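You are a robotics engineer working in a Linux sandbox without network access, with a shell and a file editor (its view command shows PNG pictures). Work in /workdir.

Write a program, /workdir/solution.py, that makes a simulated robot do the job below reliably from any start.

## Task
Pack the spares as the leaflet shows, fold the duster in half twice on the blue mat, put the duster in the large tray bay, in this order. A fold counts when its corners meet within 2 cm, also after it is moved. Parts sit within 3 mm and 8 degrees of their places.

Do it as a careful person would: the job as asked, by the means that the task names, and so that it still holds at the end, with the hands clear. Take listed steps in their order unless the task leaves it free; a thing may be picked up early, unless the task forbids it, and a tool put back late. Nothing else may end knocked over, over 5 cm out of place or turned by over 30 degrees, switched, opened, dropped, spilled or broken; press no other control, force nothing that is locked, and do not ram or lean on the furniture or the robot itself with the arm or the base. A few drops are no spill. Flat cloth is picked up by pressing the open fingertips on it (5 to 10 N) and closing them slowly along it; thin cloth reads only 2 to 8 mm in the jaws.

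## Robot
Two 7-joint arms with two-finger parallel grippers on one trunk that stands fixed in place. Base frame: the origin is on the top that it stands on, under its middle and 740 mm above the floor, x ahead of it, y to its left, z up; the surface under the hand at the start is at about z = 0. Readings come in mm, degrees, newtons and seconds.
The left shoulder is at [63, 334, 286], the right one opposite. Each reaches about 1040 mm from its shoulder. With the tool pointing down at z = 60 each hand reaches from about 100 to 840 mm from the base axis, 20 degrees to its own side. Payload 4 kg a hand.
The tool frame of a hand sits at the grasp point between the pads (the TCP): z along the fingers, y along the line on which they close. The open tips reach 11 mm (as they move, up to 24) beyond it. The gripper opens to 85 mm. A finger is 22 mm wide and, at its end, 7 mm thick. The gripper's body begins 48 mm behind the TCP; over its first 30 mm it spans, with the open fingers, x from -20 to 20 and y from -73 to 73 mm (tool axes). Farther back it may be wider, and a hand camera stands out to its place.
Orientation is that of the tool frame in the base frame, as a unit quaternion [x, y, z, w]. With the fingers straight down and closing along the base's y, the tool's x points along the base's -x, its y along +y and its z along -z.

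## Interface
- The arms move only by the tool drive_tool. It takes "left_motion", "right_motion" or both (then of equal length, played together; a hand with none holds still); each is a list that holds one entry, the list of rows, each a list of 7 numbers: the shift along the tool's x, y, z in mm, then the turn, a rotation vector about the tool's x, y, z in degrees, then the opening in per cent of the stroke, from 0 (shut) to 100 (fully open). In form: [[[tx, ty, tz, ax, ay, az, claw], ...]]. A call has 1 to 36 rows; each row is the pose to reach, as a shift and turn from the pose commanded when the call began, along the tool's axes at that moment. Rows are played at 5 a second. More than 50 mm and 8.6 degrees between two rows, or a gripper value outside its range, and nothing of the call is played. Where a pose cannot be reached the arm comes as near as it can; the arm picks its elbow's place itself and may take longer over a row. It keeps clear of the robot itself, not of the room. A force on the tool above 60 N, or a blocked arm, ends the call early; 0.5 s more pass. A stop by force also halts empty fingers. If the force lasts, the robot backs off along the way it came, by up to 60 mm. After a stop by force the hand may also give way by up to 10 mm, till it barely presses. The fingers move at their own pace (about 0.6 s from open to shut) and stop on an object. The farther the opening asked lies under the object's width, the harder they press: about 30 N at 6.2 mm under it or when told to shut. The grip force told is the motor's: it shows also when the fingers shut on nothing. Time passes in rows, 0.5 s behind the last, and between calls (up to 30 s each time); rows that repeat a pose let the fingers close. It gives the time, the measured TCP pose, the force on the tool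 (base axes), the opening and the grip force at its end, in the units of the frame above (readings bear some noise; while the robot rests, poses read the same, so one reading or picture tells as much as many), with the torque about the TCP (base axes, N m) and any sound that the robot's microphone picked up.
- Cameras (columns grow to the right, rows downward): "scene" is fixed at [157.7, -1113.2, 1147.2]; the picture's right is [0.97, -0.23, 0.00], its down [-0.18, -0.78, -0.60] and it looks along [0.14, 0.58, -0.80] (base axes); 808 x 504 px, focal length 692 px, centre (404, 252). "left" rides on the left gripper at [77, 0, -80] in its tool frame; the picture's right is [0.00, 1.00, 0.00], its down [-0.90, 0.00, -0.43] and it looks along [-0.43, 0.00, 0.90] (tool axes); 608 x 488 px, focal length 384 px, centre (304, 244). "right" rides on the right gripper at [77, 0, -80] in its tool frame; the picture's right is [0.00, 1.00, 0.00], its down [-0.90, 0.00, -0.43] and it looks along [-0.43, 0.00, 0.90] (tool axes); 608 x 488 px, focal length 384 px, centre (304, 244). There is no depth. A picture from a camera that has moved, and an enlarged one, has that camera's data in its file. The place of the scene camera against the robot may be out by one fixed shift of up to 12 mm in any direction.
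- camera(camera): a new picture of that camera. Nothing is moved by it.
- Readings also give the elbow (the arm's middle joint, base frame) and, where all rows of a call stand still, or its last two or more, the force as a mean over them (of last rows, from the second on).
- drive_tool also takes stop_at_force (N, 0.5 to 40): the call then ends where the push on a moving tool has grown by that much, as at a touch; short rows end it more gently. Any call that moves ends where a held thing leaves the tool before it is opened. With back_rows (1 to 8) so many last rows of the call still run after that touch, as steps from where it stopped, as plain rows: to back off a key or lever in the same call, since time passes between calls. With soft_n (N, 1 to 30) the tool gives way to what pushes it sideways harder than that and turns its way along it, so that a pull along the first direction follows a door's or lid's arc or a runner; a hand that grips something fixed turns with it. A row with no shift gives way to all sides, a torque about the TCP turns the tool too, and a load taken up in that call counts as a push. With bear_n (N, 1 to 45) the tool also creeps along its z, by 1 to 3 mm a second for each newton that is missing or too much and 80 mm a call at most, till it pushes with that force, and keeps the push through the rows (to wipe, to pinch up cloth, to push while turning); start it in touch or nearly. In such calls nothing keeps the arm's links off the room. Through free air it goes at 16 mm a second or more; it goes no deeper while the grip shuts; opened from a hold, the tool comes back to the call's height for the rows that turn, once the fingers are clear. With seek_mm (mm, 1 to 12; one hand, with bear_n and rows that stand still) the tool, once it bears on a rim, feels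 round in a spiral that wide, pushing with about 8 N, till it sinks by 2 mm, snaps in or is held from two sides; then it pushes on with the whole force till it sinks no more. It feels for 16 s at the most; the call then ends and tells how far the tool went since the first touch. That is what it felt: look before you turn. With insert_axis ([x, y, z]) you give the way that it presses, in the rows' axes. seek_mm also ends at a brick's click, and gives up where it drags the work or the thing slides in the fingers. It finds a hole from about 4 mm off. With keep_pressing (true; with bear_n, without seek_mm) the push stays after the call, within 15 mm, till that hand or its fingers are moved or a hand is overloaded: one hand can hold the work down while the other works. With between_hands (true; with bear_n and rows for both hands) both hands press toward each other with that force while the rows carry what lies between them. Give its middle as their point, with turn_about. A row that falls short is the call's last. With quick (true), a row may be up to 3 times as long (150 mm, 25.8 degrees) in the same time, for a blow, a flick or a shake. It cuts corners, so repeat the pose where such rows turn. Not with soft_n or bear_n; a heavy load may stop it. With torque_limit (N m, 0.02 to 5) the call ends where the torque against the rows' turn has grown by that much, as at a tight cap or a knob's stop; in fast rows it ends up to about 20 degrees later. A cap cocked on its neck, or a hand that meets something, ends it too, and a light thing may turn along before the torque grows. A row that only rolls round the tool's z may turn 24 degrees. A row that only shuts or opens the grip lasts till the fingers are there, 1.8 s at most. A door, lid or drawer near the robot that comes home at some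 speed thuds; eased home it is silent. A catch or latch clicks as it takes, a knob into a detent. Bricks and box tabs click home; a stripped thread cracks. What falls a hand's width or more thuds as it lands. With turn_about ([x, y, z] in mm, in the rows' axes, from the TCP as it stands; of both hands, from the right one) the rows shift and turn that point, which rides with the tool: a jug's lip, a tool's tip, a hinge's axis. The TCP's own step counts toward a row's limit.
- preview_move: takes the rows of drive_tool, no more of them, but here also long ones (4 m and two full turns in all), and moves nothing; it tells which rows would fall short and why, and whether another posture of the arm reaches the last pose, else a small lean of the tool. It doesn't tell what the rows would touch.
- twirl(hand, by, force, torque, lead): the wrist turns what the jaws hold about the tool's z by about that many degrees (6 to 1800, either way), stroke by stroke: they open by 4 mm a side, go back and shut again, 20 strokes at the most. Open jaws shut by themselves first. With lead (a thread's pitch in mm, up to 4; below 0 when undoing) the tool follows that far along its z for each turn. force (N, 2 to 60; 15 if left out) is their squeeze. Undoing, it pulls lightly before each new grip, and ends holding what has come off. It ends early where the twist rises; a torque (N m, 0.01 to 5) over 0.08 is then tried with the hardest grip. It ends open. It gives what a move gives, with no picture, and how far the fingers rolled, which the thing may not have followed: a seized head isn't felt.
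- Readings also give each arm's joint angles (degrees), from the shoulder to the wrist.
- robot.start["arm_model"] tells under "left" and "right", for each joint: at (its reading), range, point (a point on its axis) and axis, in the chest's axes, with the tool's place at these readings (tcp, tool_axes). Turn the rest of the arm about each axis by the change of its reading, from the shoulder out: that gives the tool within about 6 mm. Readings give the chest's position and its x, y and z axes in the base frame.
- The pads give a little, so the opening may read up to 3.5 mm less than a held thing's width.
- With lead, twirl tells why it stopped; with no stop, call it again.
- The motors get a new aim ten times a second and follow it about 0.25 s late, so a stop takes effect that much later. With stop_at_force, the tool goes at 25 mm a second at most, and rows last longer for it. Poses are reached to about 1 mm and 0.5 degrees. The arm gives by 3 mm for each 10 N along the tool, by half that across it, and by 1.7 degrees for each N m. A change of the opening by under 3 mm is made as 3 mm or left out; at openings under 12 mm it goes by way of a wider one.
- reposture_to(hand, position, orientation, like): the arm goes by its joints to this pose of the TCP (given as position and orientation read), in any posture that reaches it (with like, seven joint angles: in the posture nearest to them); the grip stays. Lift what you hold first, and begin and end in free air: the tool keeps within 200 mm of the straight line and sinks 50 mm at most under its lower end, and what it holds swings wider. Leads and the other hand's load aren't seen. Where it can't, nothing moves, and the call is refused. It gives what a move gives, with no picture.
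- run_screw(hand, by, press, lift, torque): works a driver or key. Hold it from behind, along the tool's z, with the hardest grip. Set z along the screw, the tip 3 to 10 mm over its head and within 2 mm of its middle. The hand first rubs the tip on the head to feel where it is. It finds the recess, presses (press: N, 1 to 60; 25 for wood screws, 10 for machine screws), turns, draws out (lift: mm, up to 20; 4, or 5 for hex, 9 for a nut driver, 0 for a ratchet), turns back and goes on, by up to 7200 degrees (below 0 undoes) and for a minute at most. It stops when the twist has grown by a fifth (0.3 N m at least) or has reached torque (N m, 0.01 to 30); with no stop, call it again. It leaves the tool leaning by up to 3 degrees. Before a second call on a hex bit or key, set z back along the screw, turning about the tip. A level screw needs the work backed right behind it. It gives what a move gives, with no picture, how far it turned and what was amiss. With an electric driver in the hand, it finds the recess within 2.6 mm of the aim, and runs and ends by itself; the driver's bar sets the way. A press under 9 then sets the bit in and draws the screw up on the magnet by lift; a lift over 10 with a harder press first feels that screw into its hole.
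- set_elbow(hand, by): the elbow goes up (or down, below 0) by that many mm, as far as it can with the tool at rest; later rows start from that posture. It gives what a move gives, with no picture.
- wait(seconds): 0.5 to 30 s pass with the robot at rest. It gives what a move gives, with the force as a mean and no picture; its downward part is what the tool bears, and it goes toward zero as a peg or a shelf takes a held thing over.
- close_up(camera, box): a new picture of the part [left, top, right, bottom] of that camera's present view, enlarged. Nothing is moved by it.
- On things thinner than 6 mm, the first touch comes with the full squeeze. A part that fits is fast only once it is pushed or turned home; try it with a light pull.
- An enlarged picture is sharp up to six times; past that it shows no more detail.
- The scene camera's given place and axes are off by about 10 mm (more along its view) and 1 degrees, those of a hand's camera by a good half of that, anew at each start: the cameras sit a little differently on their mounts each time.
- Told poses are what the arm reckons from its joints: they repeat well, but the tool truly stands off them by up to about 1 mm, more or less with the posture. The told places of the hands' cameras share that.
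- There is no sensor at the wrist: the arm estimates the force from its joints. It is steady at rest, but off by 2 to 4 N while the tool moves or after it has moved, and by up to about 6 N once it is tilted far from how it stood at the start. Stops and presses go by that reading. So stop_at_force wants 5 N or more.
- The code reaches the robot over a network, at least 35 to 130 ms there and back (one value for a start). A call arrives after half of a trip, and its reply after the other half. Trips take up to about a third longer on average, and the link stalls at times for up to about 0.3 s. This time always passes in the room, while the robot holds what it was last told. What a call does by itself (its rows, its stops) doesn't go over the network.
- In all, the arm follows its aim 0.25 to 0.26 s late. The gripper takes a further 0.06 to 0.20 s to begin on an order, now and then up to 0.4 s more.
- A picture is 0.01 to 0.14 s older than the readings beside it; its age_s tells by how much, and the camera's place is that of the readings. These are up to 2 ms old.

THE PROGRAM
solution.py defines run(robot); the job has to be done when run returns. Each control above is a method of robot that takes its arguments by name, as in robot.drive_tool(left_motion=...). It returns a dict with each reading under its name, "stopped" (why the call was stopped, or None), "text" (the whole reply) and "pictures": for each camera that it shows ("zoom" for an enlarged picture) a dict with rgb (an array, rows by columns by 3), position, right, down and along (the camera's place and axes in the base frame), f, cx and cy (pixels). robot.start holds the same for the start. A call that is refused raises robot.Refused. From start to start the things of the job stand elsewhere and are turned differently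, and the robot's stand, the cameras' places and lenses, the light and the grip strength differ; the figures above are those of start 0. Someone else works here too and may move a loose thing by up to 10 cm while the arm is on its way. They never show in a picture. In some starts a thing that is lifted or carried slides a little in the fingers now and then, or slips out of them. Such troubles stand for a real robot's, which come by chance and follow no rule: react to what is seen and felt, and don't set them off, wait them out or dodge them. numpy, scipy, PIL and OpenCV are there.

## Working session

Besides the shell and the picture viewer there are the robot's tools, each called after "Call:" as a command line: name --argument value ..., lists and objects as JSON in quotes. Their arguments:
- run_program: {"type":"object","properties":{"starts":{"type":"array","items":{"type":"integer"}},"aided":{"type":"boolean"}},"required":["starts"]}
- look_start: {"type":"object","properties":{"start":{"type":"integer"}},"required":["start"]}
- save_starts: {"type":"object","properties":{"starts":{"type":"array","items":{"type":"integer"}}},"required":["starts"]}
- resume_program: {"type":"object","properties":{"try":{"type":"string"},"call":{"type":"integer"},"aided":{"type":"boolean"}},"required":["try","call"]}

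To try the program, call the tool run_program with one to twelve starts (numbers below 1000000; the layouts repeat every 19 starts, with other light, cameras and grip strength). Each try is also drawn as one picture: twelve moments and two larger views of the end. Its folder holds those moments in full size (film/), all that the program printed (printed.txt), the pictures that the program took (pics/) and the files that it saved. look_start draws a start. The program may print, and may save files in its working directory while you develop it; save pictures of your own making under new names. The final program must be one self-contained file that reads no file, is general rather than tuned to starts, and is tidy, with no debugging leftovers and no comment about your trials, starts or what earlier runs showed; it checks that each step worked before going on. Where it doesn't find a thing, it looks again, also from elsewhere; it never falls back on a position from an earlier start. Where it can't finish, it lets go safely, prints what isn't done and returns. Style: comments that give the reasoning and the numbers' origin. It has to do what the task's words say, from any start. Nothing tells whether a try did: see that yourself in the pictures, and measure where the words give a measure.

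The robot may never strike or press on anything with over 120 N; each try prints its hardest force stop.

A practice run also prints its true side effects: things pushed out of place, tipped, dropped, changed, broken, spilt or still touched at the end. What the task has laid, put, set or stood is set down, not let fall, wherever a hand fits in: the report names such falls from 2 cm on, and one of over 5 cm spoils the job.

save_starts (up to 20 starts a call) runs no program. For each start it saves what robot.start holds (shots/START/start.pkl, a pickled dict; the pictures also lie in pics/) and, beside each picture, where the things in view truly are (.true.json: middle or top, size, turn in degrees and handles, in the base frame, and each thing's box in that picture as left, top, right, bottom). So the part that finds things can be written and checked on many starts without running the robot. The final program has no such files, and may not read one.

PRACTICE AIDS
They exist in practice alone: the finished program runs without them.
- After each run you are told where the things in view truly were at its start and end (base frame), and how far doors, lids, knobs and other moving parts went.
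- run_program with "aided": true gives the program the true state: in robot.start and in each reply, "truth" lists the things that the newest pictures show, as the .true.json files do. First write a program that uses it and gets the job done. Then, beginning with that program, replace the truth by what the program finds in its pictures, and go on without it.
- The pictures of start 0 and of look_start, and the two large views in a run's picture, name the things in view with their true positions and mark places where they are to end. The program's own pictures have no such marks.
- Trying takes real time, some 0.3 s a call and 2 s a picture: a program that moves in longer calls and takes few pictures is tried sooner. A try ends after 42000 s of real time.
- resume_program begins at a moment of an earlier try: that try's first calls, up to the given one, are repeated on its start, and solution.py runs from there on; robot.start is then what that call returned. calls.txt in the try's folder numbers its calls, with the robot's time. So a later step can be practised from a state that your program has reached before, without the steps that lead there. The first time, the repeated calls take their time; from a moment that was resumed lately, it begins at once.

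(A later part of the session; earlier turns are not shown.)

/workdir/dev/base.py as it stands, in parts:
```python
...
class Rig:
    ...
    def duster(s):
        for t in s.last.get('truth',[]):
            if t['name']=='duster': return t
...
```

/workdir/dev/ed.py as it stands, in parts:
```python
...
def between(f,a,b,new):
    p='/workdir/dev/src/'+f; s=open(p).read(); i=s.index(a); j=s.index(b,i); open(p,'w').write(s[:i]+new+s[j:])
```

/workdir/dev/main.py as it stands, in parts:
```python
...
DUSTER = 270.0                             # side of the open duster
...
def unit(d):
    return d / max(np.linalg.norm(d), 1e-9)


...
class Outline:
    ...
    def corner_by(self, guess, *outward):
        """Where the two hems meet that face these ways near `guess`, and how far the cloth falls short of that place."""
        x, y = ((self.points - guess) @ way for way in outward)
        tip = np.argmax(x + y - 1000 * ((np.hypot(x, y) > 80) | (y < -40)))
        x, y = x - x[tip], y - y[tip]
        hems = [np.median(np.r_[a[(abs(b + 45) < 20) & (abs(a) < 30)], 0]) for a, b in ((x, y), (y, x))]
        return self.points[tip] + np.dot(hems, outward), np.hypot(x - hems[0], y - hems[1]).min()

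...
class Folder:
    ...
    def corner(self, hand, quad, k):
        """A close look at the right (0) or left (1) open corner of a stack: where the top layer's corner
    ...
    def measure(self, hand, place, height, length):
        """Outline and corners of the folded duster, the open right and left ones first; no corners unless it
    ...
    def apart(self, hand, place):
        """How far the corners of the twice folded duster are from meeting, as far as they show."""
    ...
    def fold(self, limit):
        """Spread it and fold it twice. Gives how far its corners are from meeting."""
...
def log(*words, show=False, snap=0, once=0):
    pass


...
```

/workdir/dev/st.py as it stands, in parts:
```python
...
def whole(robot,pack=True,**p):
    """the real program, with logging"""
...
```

```bash
cd /workdir && python3 - <<'EOF'
import sys; sys.path.insert(0,'dev')
from ed import *
between('g_fold.py','    def apart(self, hand, place):','    def fold(self, limit):','''    def apart(self, hand, place):
        """How far the corners of the twice folded duster are from meeting."""
        outline, quad = self.measure(hand, place, 330, DUSTER / 2 + 3)
        if quad is None:
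            return np.inf
        top, other = self.corner(hand, quad, 1)
        self.sure = [top]
        # A lower layer that falls short is hidden, but it leaves its other half longer than half the duster.
        # Across the first fold the stack is 5 mm wider anyway, as that fold's two halves never lie quite flush.
        tip = outline.points[np.argsort(np.linalg.norm(outline.points - quad[1], axis=1))[:80]]
        excess = max(((tip - quad[k]) @ unit(quad[1] - quad[k])).max() - DUSTER / 2 - more for k, more in ((0, -1), (2, 4)))
        log(" APART", hand, np.linalg.norm(top - other), np.linalg.norm((top - quad[1])[:2]), 2 * excess, snap=1)
        return max(2 * excess, *(np.linalg.norm((top - p)[:2]) for p in (other, quad[1])))

''')
between('f_outline.py','    def corner_by(','    def quad(self','')
EOF
cat dev/ed.py; bash dev/build.sh; grep -n "def apart" -A18 dev/main.py | head -40; grep -n "def quad" -B4 -A2 dev/main.py; cat dev/src/e_pack.py | head -230
```

```text
def sub(f,a,b):
    p='/workdir/dev/src/'+f; s=open(p).read(); assert s.count(a)==1,(f,a,s.count(a)); open(p,'w').write(s.replace(a,b))
def between(f,a,b,new):
    p='/workdir/dev/src/'+f; s=open(p).read(); i=s.index(a); j=s.index(b,i); open(p,'w').write(s[:i]+new+s[j:])
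1804:    def apart(self, hand, place):
1805-        """How far the corners of the twice folded duster are from meeting."""
1806-        outline, quad = self.measure(hand, place, 330, DUSTER / 2 + 3)
1807-        if quad is None:
1808-            return np.inf
1809-        top, other = self.corner(hand, quad, 1)
1810-        self.sure = [top]
1811-        # A lower layer that falls short is hidden, but it leaves its other half longer than half the duster.
1812-        # Across the first fold the stack is 5 mm wider anyway, as that fold's two halves never lie quite flush.
1813-        tip = outline.points[np.argsort(np.linalg.norm(outline.points - quad[1], axis=1))[:80]]
1814-        excess = max(((tip - quad[k]) @ unit(quad[1] - quad[k])).max() - DUSTER / 2 - more for k, more in ((0, -1), (2, 4)))
1815-        log(" APART", hand, np.linalg.norm(top - other), np.linalg.norm((top - quad[1])[:2]), 2 * excess, snap=1)
1816-        return max(2 * excess, *(np.linalg.norm((top - p)[:2]) for p in (other, quad[1])))
1817-
1818-    def fold(self, limit):
1819-        """Spread it and fold it twice. Gives how far its corners are from meeting."""
1820-        self.fold_once(self.spread())
1821-        self.sure = []
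1822-        for _ in range(3):
1234-        x, y = way.local(self.points).T
1235-        met = x[(abs(y) < 11) & (abs(x) < 45)]
1236-        return way(np.median(met) if len(met) else 0.0, 0, near[2])
1237-
1238:    def quad(self, yaw):
1239-        """Corners of the four straight lines that fit it best, anticlockwise from the one nearest to yaw + 45."""
1240-        centre, _, turn = cv2.minAreaRect(np.float32(self.points[:, :2]))


# --------------------------------------------------------------------------- the spares

CARRY = 64.0   # height of a carried part's lowest point: the tallest thing on its way stands 50 high
# Places in the empty bay, clear of its label, where a fallen part is laid and then stood up.
LAY_AT, STAND_AT = (0.0, -115.0), (0.0, -15.0)


class Packer:
    """Puts the spares into their holders with the right hand."""

    def __init__(self, bench):
        self.bench, self.arms = bench, bench.arms
        self.loose = {}      # part -> (foot, turn of its label), while it is known to stand there
        self.last = {}       # part -> where it was last seen or held
        self.packed = []
        self.misses = 0      # grips that have failed in a row

    def pack_all(self):
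        self.survey()
        for _ in range(3):
            for spare in (s for s in SPARES if s not in self.packed):
                # A part that fell upside down among the holders needs five rounds.
                if not any(self.pack(spare) for _ in range(12)):
                    raise Trouble(f"the {spare.name} could not be packed")
                self.packed.append(spare)
            if not (wrong := self.misplaced()):
                return
            self.packed = [s for s in SPARES if s not in wrong]
        raise Trouble(f"the {wrong[0].name} does not stay in its holder")

    def pack(self, spare):
        self.sight(spare)
        if spare not in self.loose:
            foot, turn, quality = self.at_seat(spare)
            if self.in_seat(spare, foot, turn, quality):
                return True
            if self.in_seat(spare, foot, None, quality):   # only turned: take it out and put it in again
                self.loose[spare] = foot, turn
            elif not self.recover(spare):
                return False
        load = self.pick(spare)
        self.misses = self.misses + 1 if load is None else 0
        return load is not None and self.seat(spare, *load) and self.sits(spare)

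    # ---- finding

    def lookouts(self):
        tray = self.bench.tray
        for u, v, yaw in ((190, 20, 180), (0, 0, 180), (200, -110, 180), (190, 120, 90), (330, 0, 180), (-60, 90, 180)):
            yield Pose.looking(tray(u, v), 400, tray.yaw + yaw, 8, gap=STROKE)

    def survey(self):
        """Look over the table round the tray, place by place, until all parts have been seen standing."""
        for pose in self.lookouts():
            view = self.bench.look("right", pose)
            for spare in (s for s in SPARES if s not in self.loose):
                spots = [at_height(view.hit(px.mean(axis=0), np.mean(spare.band)), 0) for px in view.spots(spare.colour)]
                fits = [view.part(spare, c, 8) for c in spots if np.any(abs(self.bench.tray.local(c)) > TRAY_HALF)]
                # The leaflet's drawings have the parts' colours too, but no wood round them.
                fits = [f for f in fits if f[2] > 0.55 and
                        view.plan(view.colour("wood"), Frame(f[0], 0), 0, spare.radius + 22, 2).mean() > 0.25]
                if fits:
                    self.loose[spare] = max(fits, key=lambda f: f[2])[:2]
            if len(self.loose) == len(SPARES):
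                break
        log("survey", {s.name[:6]: c[0][:2].round().tolist() for s, c in self.loose.items()})

    def refit(self, view, spare):
        """Refit the tray's frame on the empty holders in view, so that it is exact at this part's."""
        bench, z = self.bench, (TRAY_FLOOR + RING_TOP) / 2
        found = {s: view.hit(px, RING_TOP if s.boxy else z)
                 for _, s, px in bench.rings(view, 12, [s for s in SPARES if s not in self.packed])}
        anchors = sorted(found, key=lambda s: np.hypot(*np.subtract(s.seat, spare.seat)))
        for anchor in anchors:
            arms = [(found[s] - found[anchor], bench.tray(*s.seat) - bench.tray(*anchor.seat)) for s in anchors if s is not anchor]
            turns = [wrap(bearing(a) - bearing(b)) for a, b in arms if abs(np.hypot(*a[:2]) - np.hypot(*b[:2])) < 1.5]
            if turns or len(found) == 1:
                # One pair of holders gives the turn to a degree only, so the old turn counts as well.
                yaw = bench.tray.yaw + np.median(turns + [0.0])
                log("  refit", anchor.name, (found[anchor] - bench.tray(*anchor.seat))[:2], np.array(turns))
                bench.tray = Frame(found[anchor] - Frame((0, 0), yaw)(*anchor.seat), yaw)
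                return True
        return False

    def unmoved(self, view, spare):
        """Whether one of the packed parts next to this part's holder shows where it should."""
        nearest = sorted(self.packed, key=lambda s: np.hypot(*np.subtract(s.seat, spare.seat)))
        return any(self.sits(s, view) for s in nearest[:3])

    def sight(self, spare):
        """Measure the part's holder from right above it: the arm is then as it will be when it brings the part."""
        for _ in range(2):
            tray = self.bench.tray
            self.arms.lift(HOVER, "right")
            view = self.bench.look("right", Pose(tray(*spare.seat, HOVER), tray.yaw + 180))
            if self.refit(view, spare) or self.unmoved(view, spare):
                return
            log("  TRAY?", spare.name, show=True)
            self.bench.find_tray()

    def at_seat(self, spare, view=None):
        """Foot, turn and quality of the part by its holder; by default as seen from right above."""
        tray = self.bench.tray
        view = view or self.bench.look("right", Pose(tray(*spare.seat, HOVER), tray.yaw + 180))
        return view.part(spare, tray(*spare.seat, TRAY_FLOOR), 8, seated=True)

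    def in_seat(self, spare, foot, turn, quality):
        tray = self.bench.tray
        log("  in seat", spare.name, (foot - tray(*spare.seat))[:2], turn, round(quality, 2))
        # One that stands on the rim shows 6 mm off from here. A label may be 8 degrees off; the fuse pack
        # shows its turn badly in its white holder, but that leaves it no room to turn as much.
        return quality > 0.45 and np.linalg.norm(tray.local(foot) - spare.seat) < 3.2 and (
            turn is None or abs(wrap(turn - tray.yaw, 180)) < (20 if spare.boxy else 6.5))

    def sits(self, spare, view=None):
        return self.in_seat(spare, *self.at_seat(spare, view))

    def misplaced(self):
        """The parts that don't sit in their holders. With no holder empty, most of the parts tell where the tray is."""
        bench = self.bench
        for _ in range(2):
            bench.arms.lift(HOVER, "right")
            fits = {s: self.at_seat(s) for s in SPARES}
            feet = {s: foot for s, (foot, _, quality) in fits.items() if quality > 0.45}
            if len(feet) > len(SPARES) / 2:
                yaw = bench.tray.yaw + np.median([wrap(bearing(feet[a] - feet[b]) - bearing(bench.tray(*a.seat) - bench.tray(*b.seat)))
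                                                  for a in feet for b in feet if a.seat[0] > b.seat[0]])
                bench.tray = Frame(np.median([foot - Frame((0, 0), yaw)(*s.seat) for s, foot in feet.items()], axis=0), yaw)
                break
            bench.find_tray()
        wrong = [s for s in SPARES if not self.in_seat(s, *fits[s])]
        log(" MISPLACED", [s.name for s in wrong])
        return wrong

    def known(self, view, spare):
        """Mask of what may be mistaken for this part: its holder, the other parts, the bay's label."""
        tray, mask = self.bench.tray, np.zeros(view.light.shape, np.uint8)
        shapes = [(BAY_CENTRE, (94, 28), (TRAY_FLOOR,))]
        shapes += [(s.seat, np.array(s.size) + 11, (TRAY_FLOOR, RING_TOP)) for s in self.packed + [spare]]
        shapes += [(s.seat, np.array(s.size) + 3, (TRAY_FLOOR, TRAY_FLOOR + s.height)) for s in self.packed]
        shapes += [(tray.local(foot), np.array(s.size) + 4, (0, s.height)) for s, (foot, _) in self.loose.items()]
        if spare.colour == "black":   # the fingers, and the shade in the small rings
            mask[285:] = 1
            shapes += [(s.seat, s.size, (RING_TOP,)) for s in SPARES if s.radius < 12]
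        for place, size, band in shapes:
            cv2.fillConvexPoly(mask, view.outline(tray(*place), size, band, tray.yaw).astype(np.int32), 1)
        return mask > 0

    def track_down(self, spare):
        """Foot and rotation of a part that may have fallen, rolled or been moved."""
        bench, tray = self.bench, self.bench.tray
        yaw, tried = tray.yaw + 180, []

        def known(view):
            return self.known(view, spare)

        def floor(p):
            return TRAY_FLOOR * np.all(abs(tray.local(p)) < TRAY_HALF)

        def over(p, aside, slant, distance, gap):
            # The leaflet leans back from v = 200 on; below v = 215 the hand stays well clear of it.
            u, v = tray.local(p) + (-25, aside)
            return Pose.looking(tray(u, min(v, 215), 20), distance, yaw, slant, gap)

        first = [over(self.last[spare], 0, 15, 330, STROKE)] if spare in self.last else []
        for pose in first + list(self.lookouts()):
            view, guesses = bench.look("right", pose), []
            for colour in {c for c, _, _ in spare.bands if c == spare.colour or np.mean(spare.colours == c) > 0.45}:
                for px in view.spots(colour):
                    seeds = np.concatenate([view.hit(px, z) for z in (10, 20, 30, 40)])
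                    u, v = tray.local(seeds.mean(axis=0))
                    if u > -160 and v < 260:   # not the duster, nor the leaflet's drawings
                        foot, turn, quality = fit_pose(spare, [view], known, colour, seeds, floor(seeds.mean(axis=0)), 5, 400)
                        place = foot + turn.apply(spare.skin.mean(axis=0))
                        if quality > 0.25:
                            guesses.append((quality - np.hypot(*(place - self.last.get(spare, place))[:2]) / 500, place, colour, seeds))
            for _, place, colour, seeds in sorted(guesses, key=lambda g: -g[0])[:3]:
                if all(np.linalg.norm((place - p)[:2]) > 15 for p in tried):
                    tried.append(place)
                    # From three sides, each about 25 degrees off plumb, for its height and tilt.
                    views = [bench.look("right", over(place, aside, slant, 250, 0)) for aside, slant in ((100, 10), (0, 30), (-100, 10))]
                    foot, turn, quality = fit_pose(spare, views, known, colour, seeds, floor(place))
                    log("  FOUND", spare.name, tray.local(foot), foot[2], "axis", (10 * turn.apply(UP) @ np.array([tray.u, tray.v, UP]).T).round(), quality, show=True)
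                    # It has to rest on something, and not be a patch of the leaflet's white paper.
                    body = foot + turn.apply(spare.skin)
                    paper = views[1].plan(views[1].colour("plain"), Frame(body.mean(axis=0), 0), body[:, 2].mean(), 50, 2)
                    paper = paper[np.hypot(*np.mgrid[-25:26, -25:26]) > 17].mean()
                    log("   paper", paper, body[:, 2].min())
                    least = 0.2 if np.linalg.norm(tray.local(foot) - spare.seat) < 10 else 0.33   # its holder hides much of it
                    if quality > least and body[:, 2].min() < TRAY_RIM + 3 and (floor(place) or paper < 0.2):
                        return foot, turn
        raise Trouble(f"the {spare.name} was not found")

    # ---- picking up

    def room(self, spare, place, yaw, gap, z):
        """How far the open fingers, with their tips at the height z, stay from what else stands there."""
        tray = self.bench.tray
        x, y = np.meshgrid(np.linspace(-11, 11, 7), np.outer((-1, 1), (0, 0.5, 1)))

        def fingers(top):   # 22 wide; 7 thick at the tip and a millimetre more for each 4 above it
            return tray.local(Frame(place, yaw)(x.ravel(), (np.sign(y + 1e-9 * np.repeat((-1, 1), 3)[:, None]) * gap / 2
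                                                           + y * (7 + (top - z) / 4)).ravel()))

        things = [(s.seat, s.radius + s.play + RING_WALL, RING_TOP) for s in SPARES]
        things += [(s.seat, s.radius, TRAY_FLOOR + s.height) for s in self.packed]
        things += [(tray.local(foot), s.radius, s.height) for s, (foot, _) in self.loose.items() if s is not spare]
        room = [np.linalg.norm(fingers(top) - c, axis=1).min() - r for c, r, top in things if top > z - 1]
        if z < TRAY_RIM + 1:
            p = fingers(TRAY_RIM)
            edge = np.max(abs(p) - TRAY_HALF, axis=1)
            room += [abs(edge + 1.5).min() - 1.5, np.maximum(abs(p[:, 1] - DIVIDER) - 1.5, edge).min()]
        return min(room + [8.0])

    @staticmethod
    def across(spare, turn, yaw):
        """Width of the standing part between jaws at this yaw."""
        return spare.size[0] if spare.boxy and abs(wrap(turn - yaw, 180)) > 45 else spare.size[1]

    def grip_yaw(self, spare, foot, turn):
        """The yaw that leaves the open fingers most room. The camera stays on the side off the leaflet,
        and a label lies along the fingers' width if it can, as there is most room so at the holder."""
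        tray = self.bench.tray
        yaws = tray.yaw + np.arange(30, 211, 10)
        if spare.boxy:
            yaws = [tray.yaw + 120 + wrap(turn + k - tray.yaw - 120, 180) for k in (0, 90)]
        return max(yaws, key=lambda yaw: self.room(spare, foot, yaw, self.across(spare, turn, yaw) + 12, foot[2] + spare.tips)
                   - (abs(yaw - tray.yaw - 180) / 60 if turn is None else abs(wrap(turn - yaw, 180)) / 20))
```

```bash
cd /workdir && sed -n 230,425p dev/src/e_pack.py
```

```text
                   - (abs(yaw - tray.yaw - 180) / 60 if turn is None else abs(wrap(turn - yaw, 180)) / 20))

    def holds(self, width):
        return self.arms.now["right_grip_force"] > 6 and width - 6 < self.arms.width("right") < width + 4

    def pick(self, spare):
        """Grip a standing part. Gives its width, its label's turn in the jaws and the TCP's height over its foot."""
        arms = self.arms
        foot, turn = self.loose.pop(spare)
        yaw = self.grip_yaw(spare, foot, turn)
        self.last[spare] = foot
        # Look from right above it, and again from half way down: it may have been moved meanwhile.
        for z, slack in ((HOVER, 8), (foot[2] + max(spare.height + 50, 100), 5)):
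            view = self.bench.look("right", Pose(at_height(foot, z), yaw, gap=62))
            seen, turn, quality = view.part(spare, foot, 10, np.linalg.norm(self.bench.tray.local(foot) - spare.seat) < 4)
            log(" ", spare.name, "seen", seen - foot, turn, round(quality, 2), "yaw", round(yaw))
            if quality < 0.5 or np.linalg.norm(seen - foot) > slack:
                log("  MOVED", spare.name, z, quality, seen - foot, show=True)
                return None
            foot = seen
            if spare.boxy:
                yaw += wrap(turn - yaw, 90)
        width = self.across(spare, turn, yaw)
        grip = Pose(foot + (spare.tips + tip_length(width)) * UP, yaw, gap=width + 12)
        arms.settle("right", grip.but(place=foot + (spare.height + 30) * UP))
        if arms.go(5.0, right=grip, stop_at_force=7):
            arms.jaws(2, right=width - 4)   # some 18 N: a firm hold, but not the hardest
            log("  gripped", arms.width("right"), arms.now["right_grip_force"], arms.measured("right").place - grip.place)
            if self.holds(width):
                return width, None if turn is None else turn - yaw, grip.place[2] - foot[2]
            arms.jaws(right=width + 12)
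        log("  MISSED", spare.name, arms.now["stopped"], show=True)
        return None

    # ---- putting in

    def carry(self, spare, width, *poses):
        """False if the part slips out on the way."""
        if not self.arms.go(25.0, right=list(poses)) and self.holds(width):
            log("  CARRY STOPPED", self.arms.now["stopped"], show=True)
            self.arms.lift(max(pose.place[2] for pose in poses), "right")
            self.arms.go(15.0, right=list(poses[-2:]))
        self.last[spare] = self.arms.aim["right"].place
        if not self.holds(width):
            log("  LOST", spare.name, self.bench.tray.local(self.last[spare]), show=True)
        return self.holds(width)

    def seat(self, spare, width, twist, stem):
        arms, bench = self.arms, self.bench
        picked, (u, v), high = arms.aim["right"], spare.seat, stem + CARRY
        # By way of the empty bay, where a part that slips does no harm and is easily picked up again.
        if not self.carry(spare, width, picked.but(place=at_height(picked.place, max(high, picked.place[2] + 25))),
                          Pose(bench.tray(u - 15, 0, high), bench.tray.yaw + 180)):
            return False
        view = bench.look("right")
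        rings = bench.rings(view, 8, [s for s in SPARES if s not in self.packed])
        if not any(np.linalg.norm(view.project(bench.tray(*s.seat, 12)) - px) < 6 for _, s, px in rings) and not self.unmoved(view, spare):
            log("  TRAY MOVED?", spare.name, show=True)
            self.sight(spare)
        tray = bench.tray
        # Jaws across the rows leave most room; a label has to lie along them, as in the leaflet.
        yaw = tray.yaw + (180 if twist is None else 135 + wrap(45 - twist, 180))
        above = Pose(tray(u, v, stem + RING_TOP + 8), yaw)
        if not self.carry(spare, width, arms.aim["right"].but(yaw=yaw), above.but(place=tray(u, v, high)), above):
            return False
        arms.settle("right", above)
        log("  above", arms.measured("right").place - above.place, arms.measured("right").yaw - yaw)

        def on_rim():   # the rim is 16 mm over the floor; the part may have slid down a little in the jaws
            return arms.measured("right").place[2] - stem - TRAY_FLOOR > 10

        arms.touch("right", RING_TOP - TRAY_FLOOR + 11, 6)
        short = arms.measured("right").place[2] - stem - TRAY_FLOOR
        log("  down", spare.name, short, arms.force("right"), show=abs(short) > 2.5)
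        if on_rim() and self.holds(width):
            arms.play({"right": [arms.aim["right"]] * 2}, bear_n=8, seek_mm=6)
            log("  seek", arms.measured("right").place[2] - stem - TRAY_FLOOR, show=True)
            if on_rim() and self.holds(width):   # it must have shifted in the jaws: grip it anew
                aside = Pose(tray(*STAND_AT, high), yaw)
                if self.carry(spare, width, above.but(place=tray(u, v, high)), aside):
                    self.set_down(spare, width, aside.but(place=tray(*STAND_AT, stem + TRAY_FLOOR)))
                return False
        arms.jaws(2, right=width + 7)
        arms.lift(HOVER, "right")
        return True

    def set_down(self, spare, width, pose):
        """Lower the part until it is felt to rest, near `pose`; let go and draw back along the fingers."""
        arms = self.arms
        if self.carry(spare, width, pose.shifted(15 * UP)):
            arms.touch("right", arms.aim["right"].place[2] - pose.place[2] + 14, 6)
            log("  set down", arms.measured("right").place[2] - pose.place[2], show=True)
            arms.jaws(3, right=width + 14)
            there = arms.aim["right"]
            back = there.shifted(there.turn.apply(-45 * UP) + 10 * UP)
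            arms.go(20.0, right=[back, back.but(place=at_height(back.place, 130))])
            arms.go(right=Pose(at_height(pose.place, HOVER), pose.yaw))

    # ---- a part that isn't standing where it stood

    def recover(self, spare):
        """Find the part anew. True if it stands upright; if not, it is brought one step nearer to that."""
        tray = self.bench.tray
        foot, turn = self.track_down(spare)
        axis = turn.apply(UP)
        body = foot + turn.apply(spare.skin)
        if spare.two_headed:
            # The spool may stand on either end. Of the fuse pack only the label tells the top; while that
            # is out of sight any side will do for it, as long as all quarter turns go the same way.
            up = tray.v if abs(axis[2]) < 0.9 else -UP if spare.boxy else UP
            if axis @ up < 0:
                foot, turn, axis = foot + spare.height * axis, turn * Rotation.from_euler("x", 180, degrees=True), -axis
        top = at_height(body.mean(axis=0), body[:, 2].max())
        upright = self.bench.look("right", Pose(at_height(top, HOVER), tray.yaw + 180)).printed(top) if spare.boxy else axis[2] > 0.9
        self.last[spare] = middle = body.mean(axis=0)
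        if upright:
            floors = (TRAY_FLOOR, RING_TOP) if np.all(abs(tray.local(middle)) < TRAY_HALF) else (0.0,)
            near = at_height(middle, min(floors, key=lambda z: abs(z - body[:, 2].min())))
            near, label, quality = self.bench.look("right", Pose(at_height(near, HOVER), tray.yaw + 180)).part(spare, near, 8)
            if quality > 0.5 and self.misses < 2:
                self.loose[spare] = near, label
                return True
        # The way that its top end points, or will point after a quarter turn.
        way = bearing(axis) if abs(axis[2]) < 0.9 else bearing(turn.apply([1, 0, 0])) if spare.boxy else tray.yaw + 90
        u, v = tray.local(middle) - LAY_AT
        ready = abs(u) < 65 and -25 < v < 120 and abs(wrap(way - tray.yaw - 90, 360 if abs(axis[2]) < 0.9 else 90)) < 35
        if ready and abs(axis[2]) > 0.9:
            way = tray.yaw + 90 + wrap(way - tray.yaw - 90, 90)
        self.turn_over(spare, foot, turn, way, ready and not upright and axis[2] < 0.5)
        return False

    def turn_over(self, spare, foot, turn, way, tip):
        """Take the part across its axis and lay it in the bay with `way` toward the holders; or, if it
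        lies so already, `tip` it up by a quarter turn: the fingers lean 20 degrees one way to take it
        and 70 the other way to stand it, which keeps both the camera and the wrist off the tray."""
        arms, tray = self.arms, self.bench.tray
        axis, body = turn.apply(UP), foot + turn.apply(spare.skin)
        if tip:   # it rests on the bay's floor, which is known better than the pictures give its height
            foot, body = (p + (TRAY_FLOOR - body[:, 2].min()) * UP for p in (foot, body))
        plans = []
        for along in (0,) if tip else (0, -5, 5, -10, 10):
            at = foot + (spare.tips + along) * axis
            for askew in (0,) if tip or spare.boxy else (0, -20, 20) if abs(axis[2]) < 0.9 else range(-90, 90, 30):
                yaw = 135 + wrap(way + askew + 180 - 135, 360 if tip else 180)
                x, y = Frame(at, yaw).local(body).T
                y = y[abs(x) < 12]
                place = at + heading(yaw + 90) * (y.max() + y.min()) / 2
                for z in (max(at[2] - 4, body[:, 2].min() + 5.5), RING_TOP + 1.5, TRAY_RIM + 1.5):
                    # Room for the fingers comes first, then a hold below the part's widest place.
                    merit = min(self.room(spare, place, yaw, np.ptp(y) + 6, z), 3) - abs(z - at[2] + 4) / 3
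                    plans.append((merit - abs(along) / 8 - abs(askew) / 40 - 9 * (z < at[2] - 5), at_height(place, z), yaw, askew))
        plans.sort(key=lambda plan: -plan[0])
        merit, tips, yaw, askew = plans[0 if tip else self.misses]   # another hold, if the best one keeps failing
        if merit < -4 and not tip and body[:, 2].min() < TRAY_FLOOR + 4:
            return self.rake(spare, body, way)
        x, y = Frame(tips, yaw - askew).local(body).T
        width = np.ptp(y[abs(x) < 9])
        gap = width + 6 + abs(askew) / 3 + np.clip(2 * self.room(spare, tips, yaw, width + 8, tips[2]), 0, 8)
        grip = Pose.of_tips(tips, yaw, -20 * tip * heading(way), gap)
        log("  TIP" if tip else "  LAY", spare.name, merit, tray.local(tips), tips[2], yaw, width, gap, show=True)
        arms.go(right=grip.but(place=at_height(grip.place, HOVER)))
        arms.settle("right", grip.but(place=at_height(grip.place, 85)))
        if not arms.go(5.0, right=grip, stop_at_force=6):
            log("  blocked", arms.measured("right").place[2] - grip.place[2], show=True)
            arms.go(right=arms.aim["right"].shifted(1.5 * UP))
        arms.jaws(3, right=width - 5)
        log("  width", arms.width("right"), arms.now["right_grip_force"], show=True)
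        if not self.holds(width):
            arms.jaws(right=gap)
            self.misses += 1
            return
        held, self.misses = arms.aim["right"], 0
        if tip:
            end = Pose.of_tips(tray(*STAND_AT), tray.yaw + 270, 70 * tray.v, width - 5)
        else:
            end = Pose(tray(*LAY_AT), yaw + wrap(tray.yaw + 90 - way - askew + yaw - 135) + 135 - yaw, gap=width - 5)
        swing = end.turn * held.turn.inv()
        end.place[2] = TRAY_FLOOR - swing.apply(body - held.place)[:, 2].min()
        high = held.place[2] + CARRY - body[:, 2].min()
        if self.carry(spare, width, held.but(place=at_height(held.place, high)), end.but(place=at_height(end.place, high))):
            self.set_down(spare, width, end)

    def rake(self, spare, body, way):
        """No finger fits beside the lying part: press on it and draw it along its axis, to where there is most room."""
        arms, yaw = self.arms, 135 + wrap(way - 135, 180)
        top = Pose.of_tips(at_height(body.mean(axis=0), body[:, 2].max()), yaw, 0 * UP, 0.0)
        shift = max((35 * heading(way + k) for k in (0, 180, 30, 150, 210, 330)), key=lambda d: sum(
            self.room(spare, top.place + t * d, yaw, gap, TRAY_FLOOR) for t in (0.5, 1, 1.5) for gap in (0, spare.size[1] + 6)))
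        log("  RAKE", spare.name, shift, show=True)
        arms.go(right=[top.but(place=at_height(top.place, HOVER)), top.shifted(35 * UP)])
        if arms.touch("right", 41):
            arms.go(4.0, right=arms.aim["right"].shifted(shift), bear_n=4)
        arms.lift(HOVER, "right")
```

```bash
cd /workdir && cat > solution.py <<'EOF'
import sys; sys.path.insert(0,'/workdir/dev')
import st, dv
def run(robot):
    st.whole(robot)
EOF
python3 -c "
import sys; sys.path.insert(0,'dev'); import st; print('ok')"; cp -r dev/src dev/src_ctx18
```

```text
ok
```

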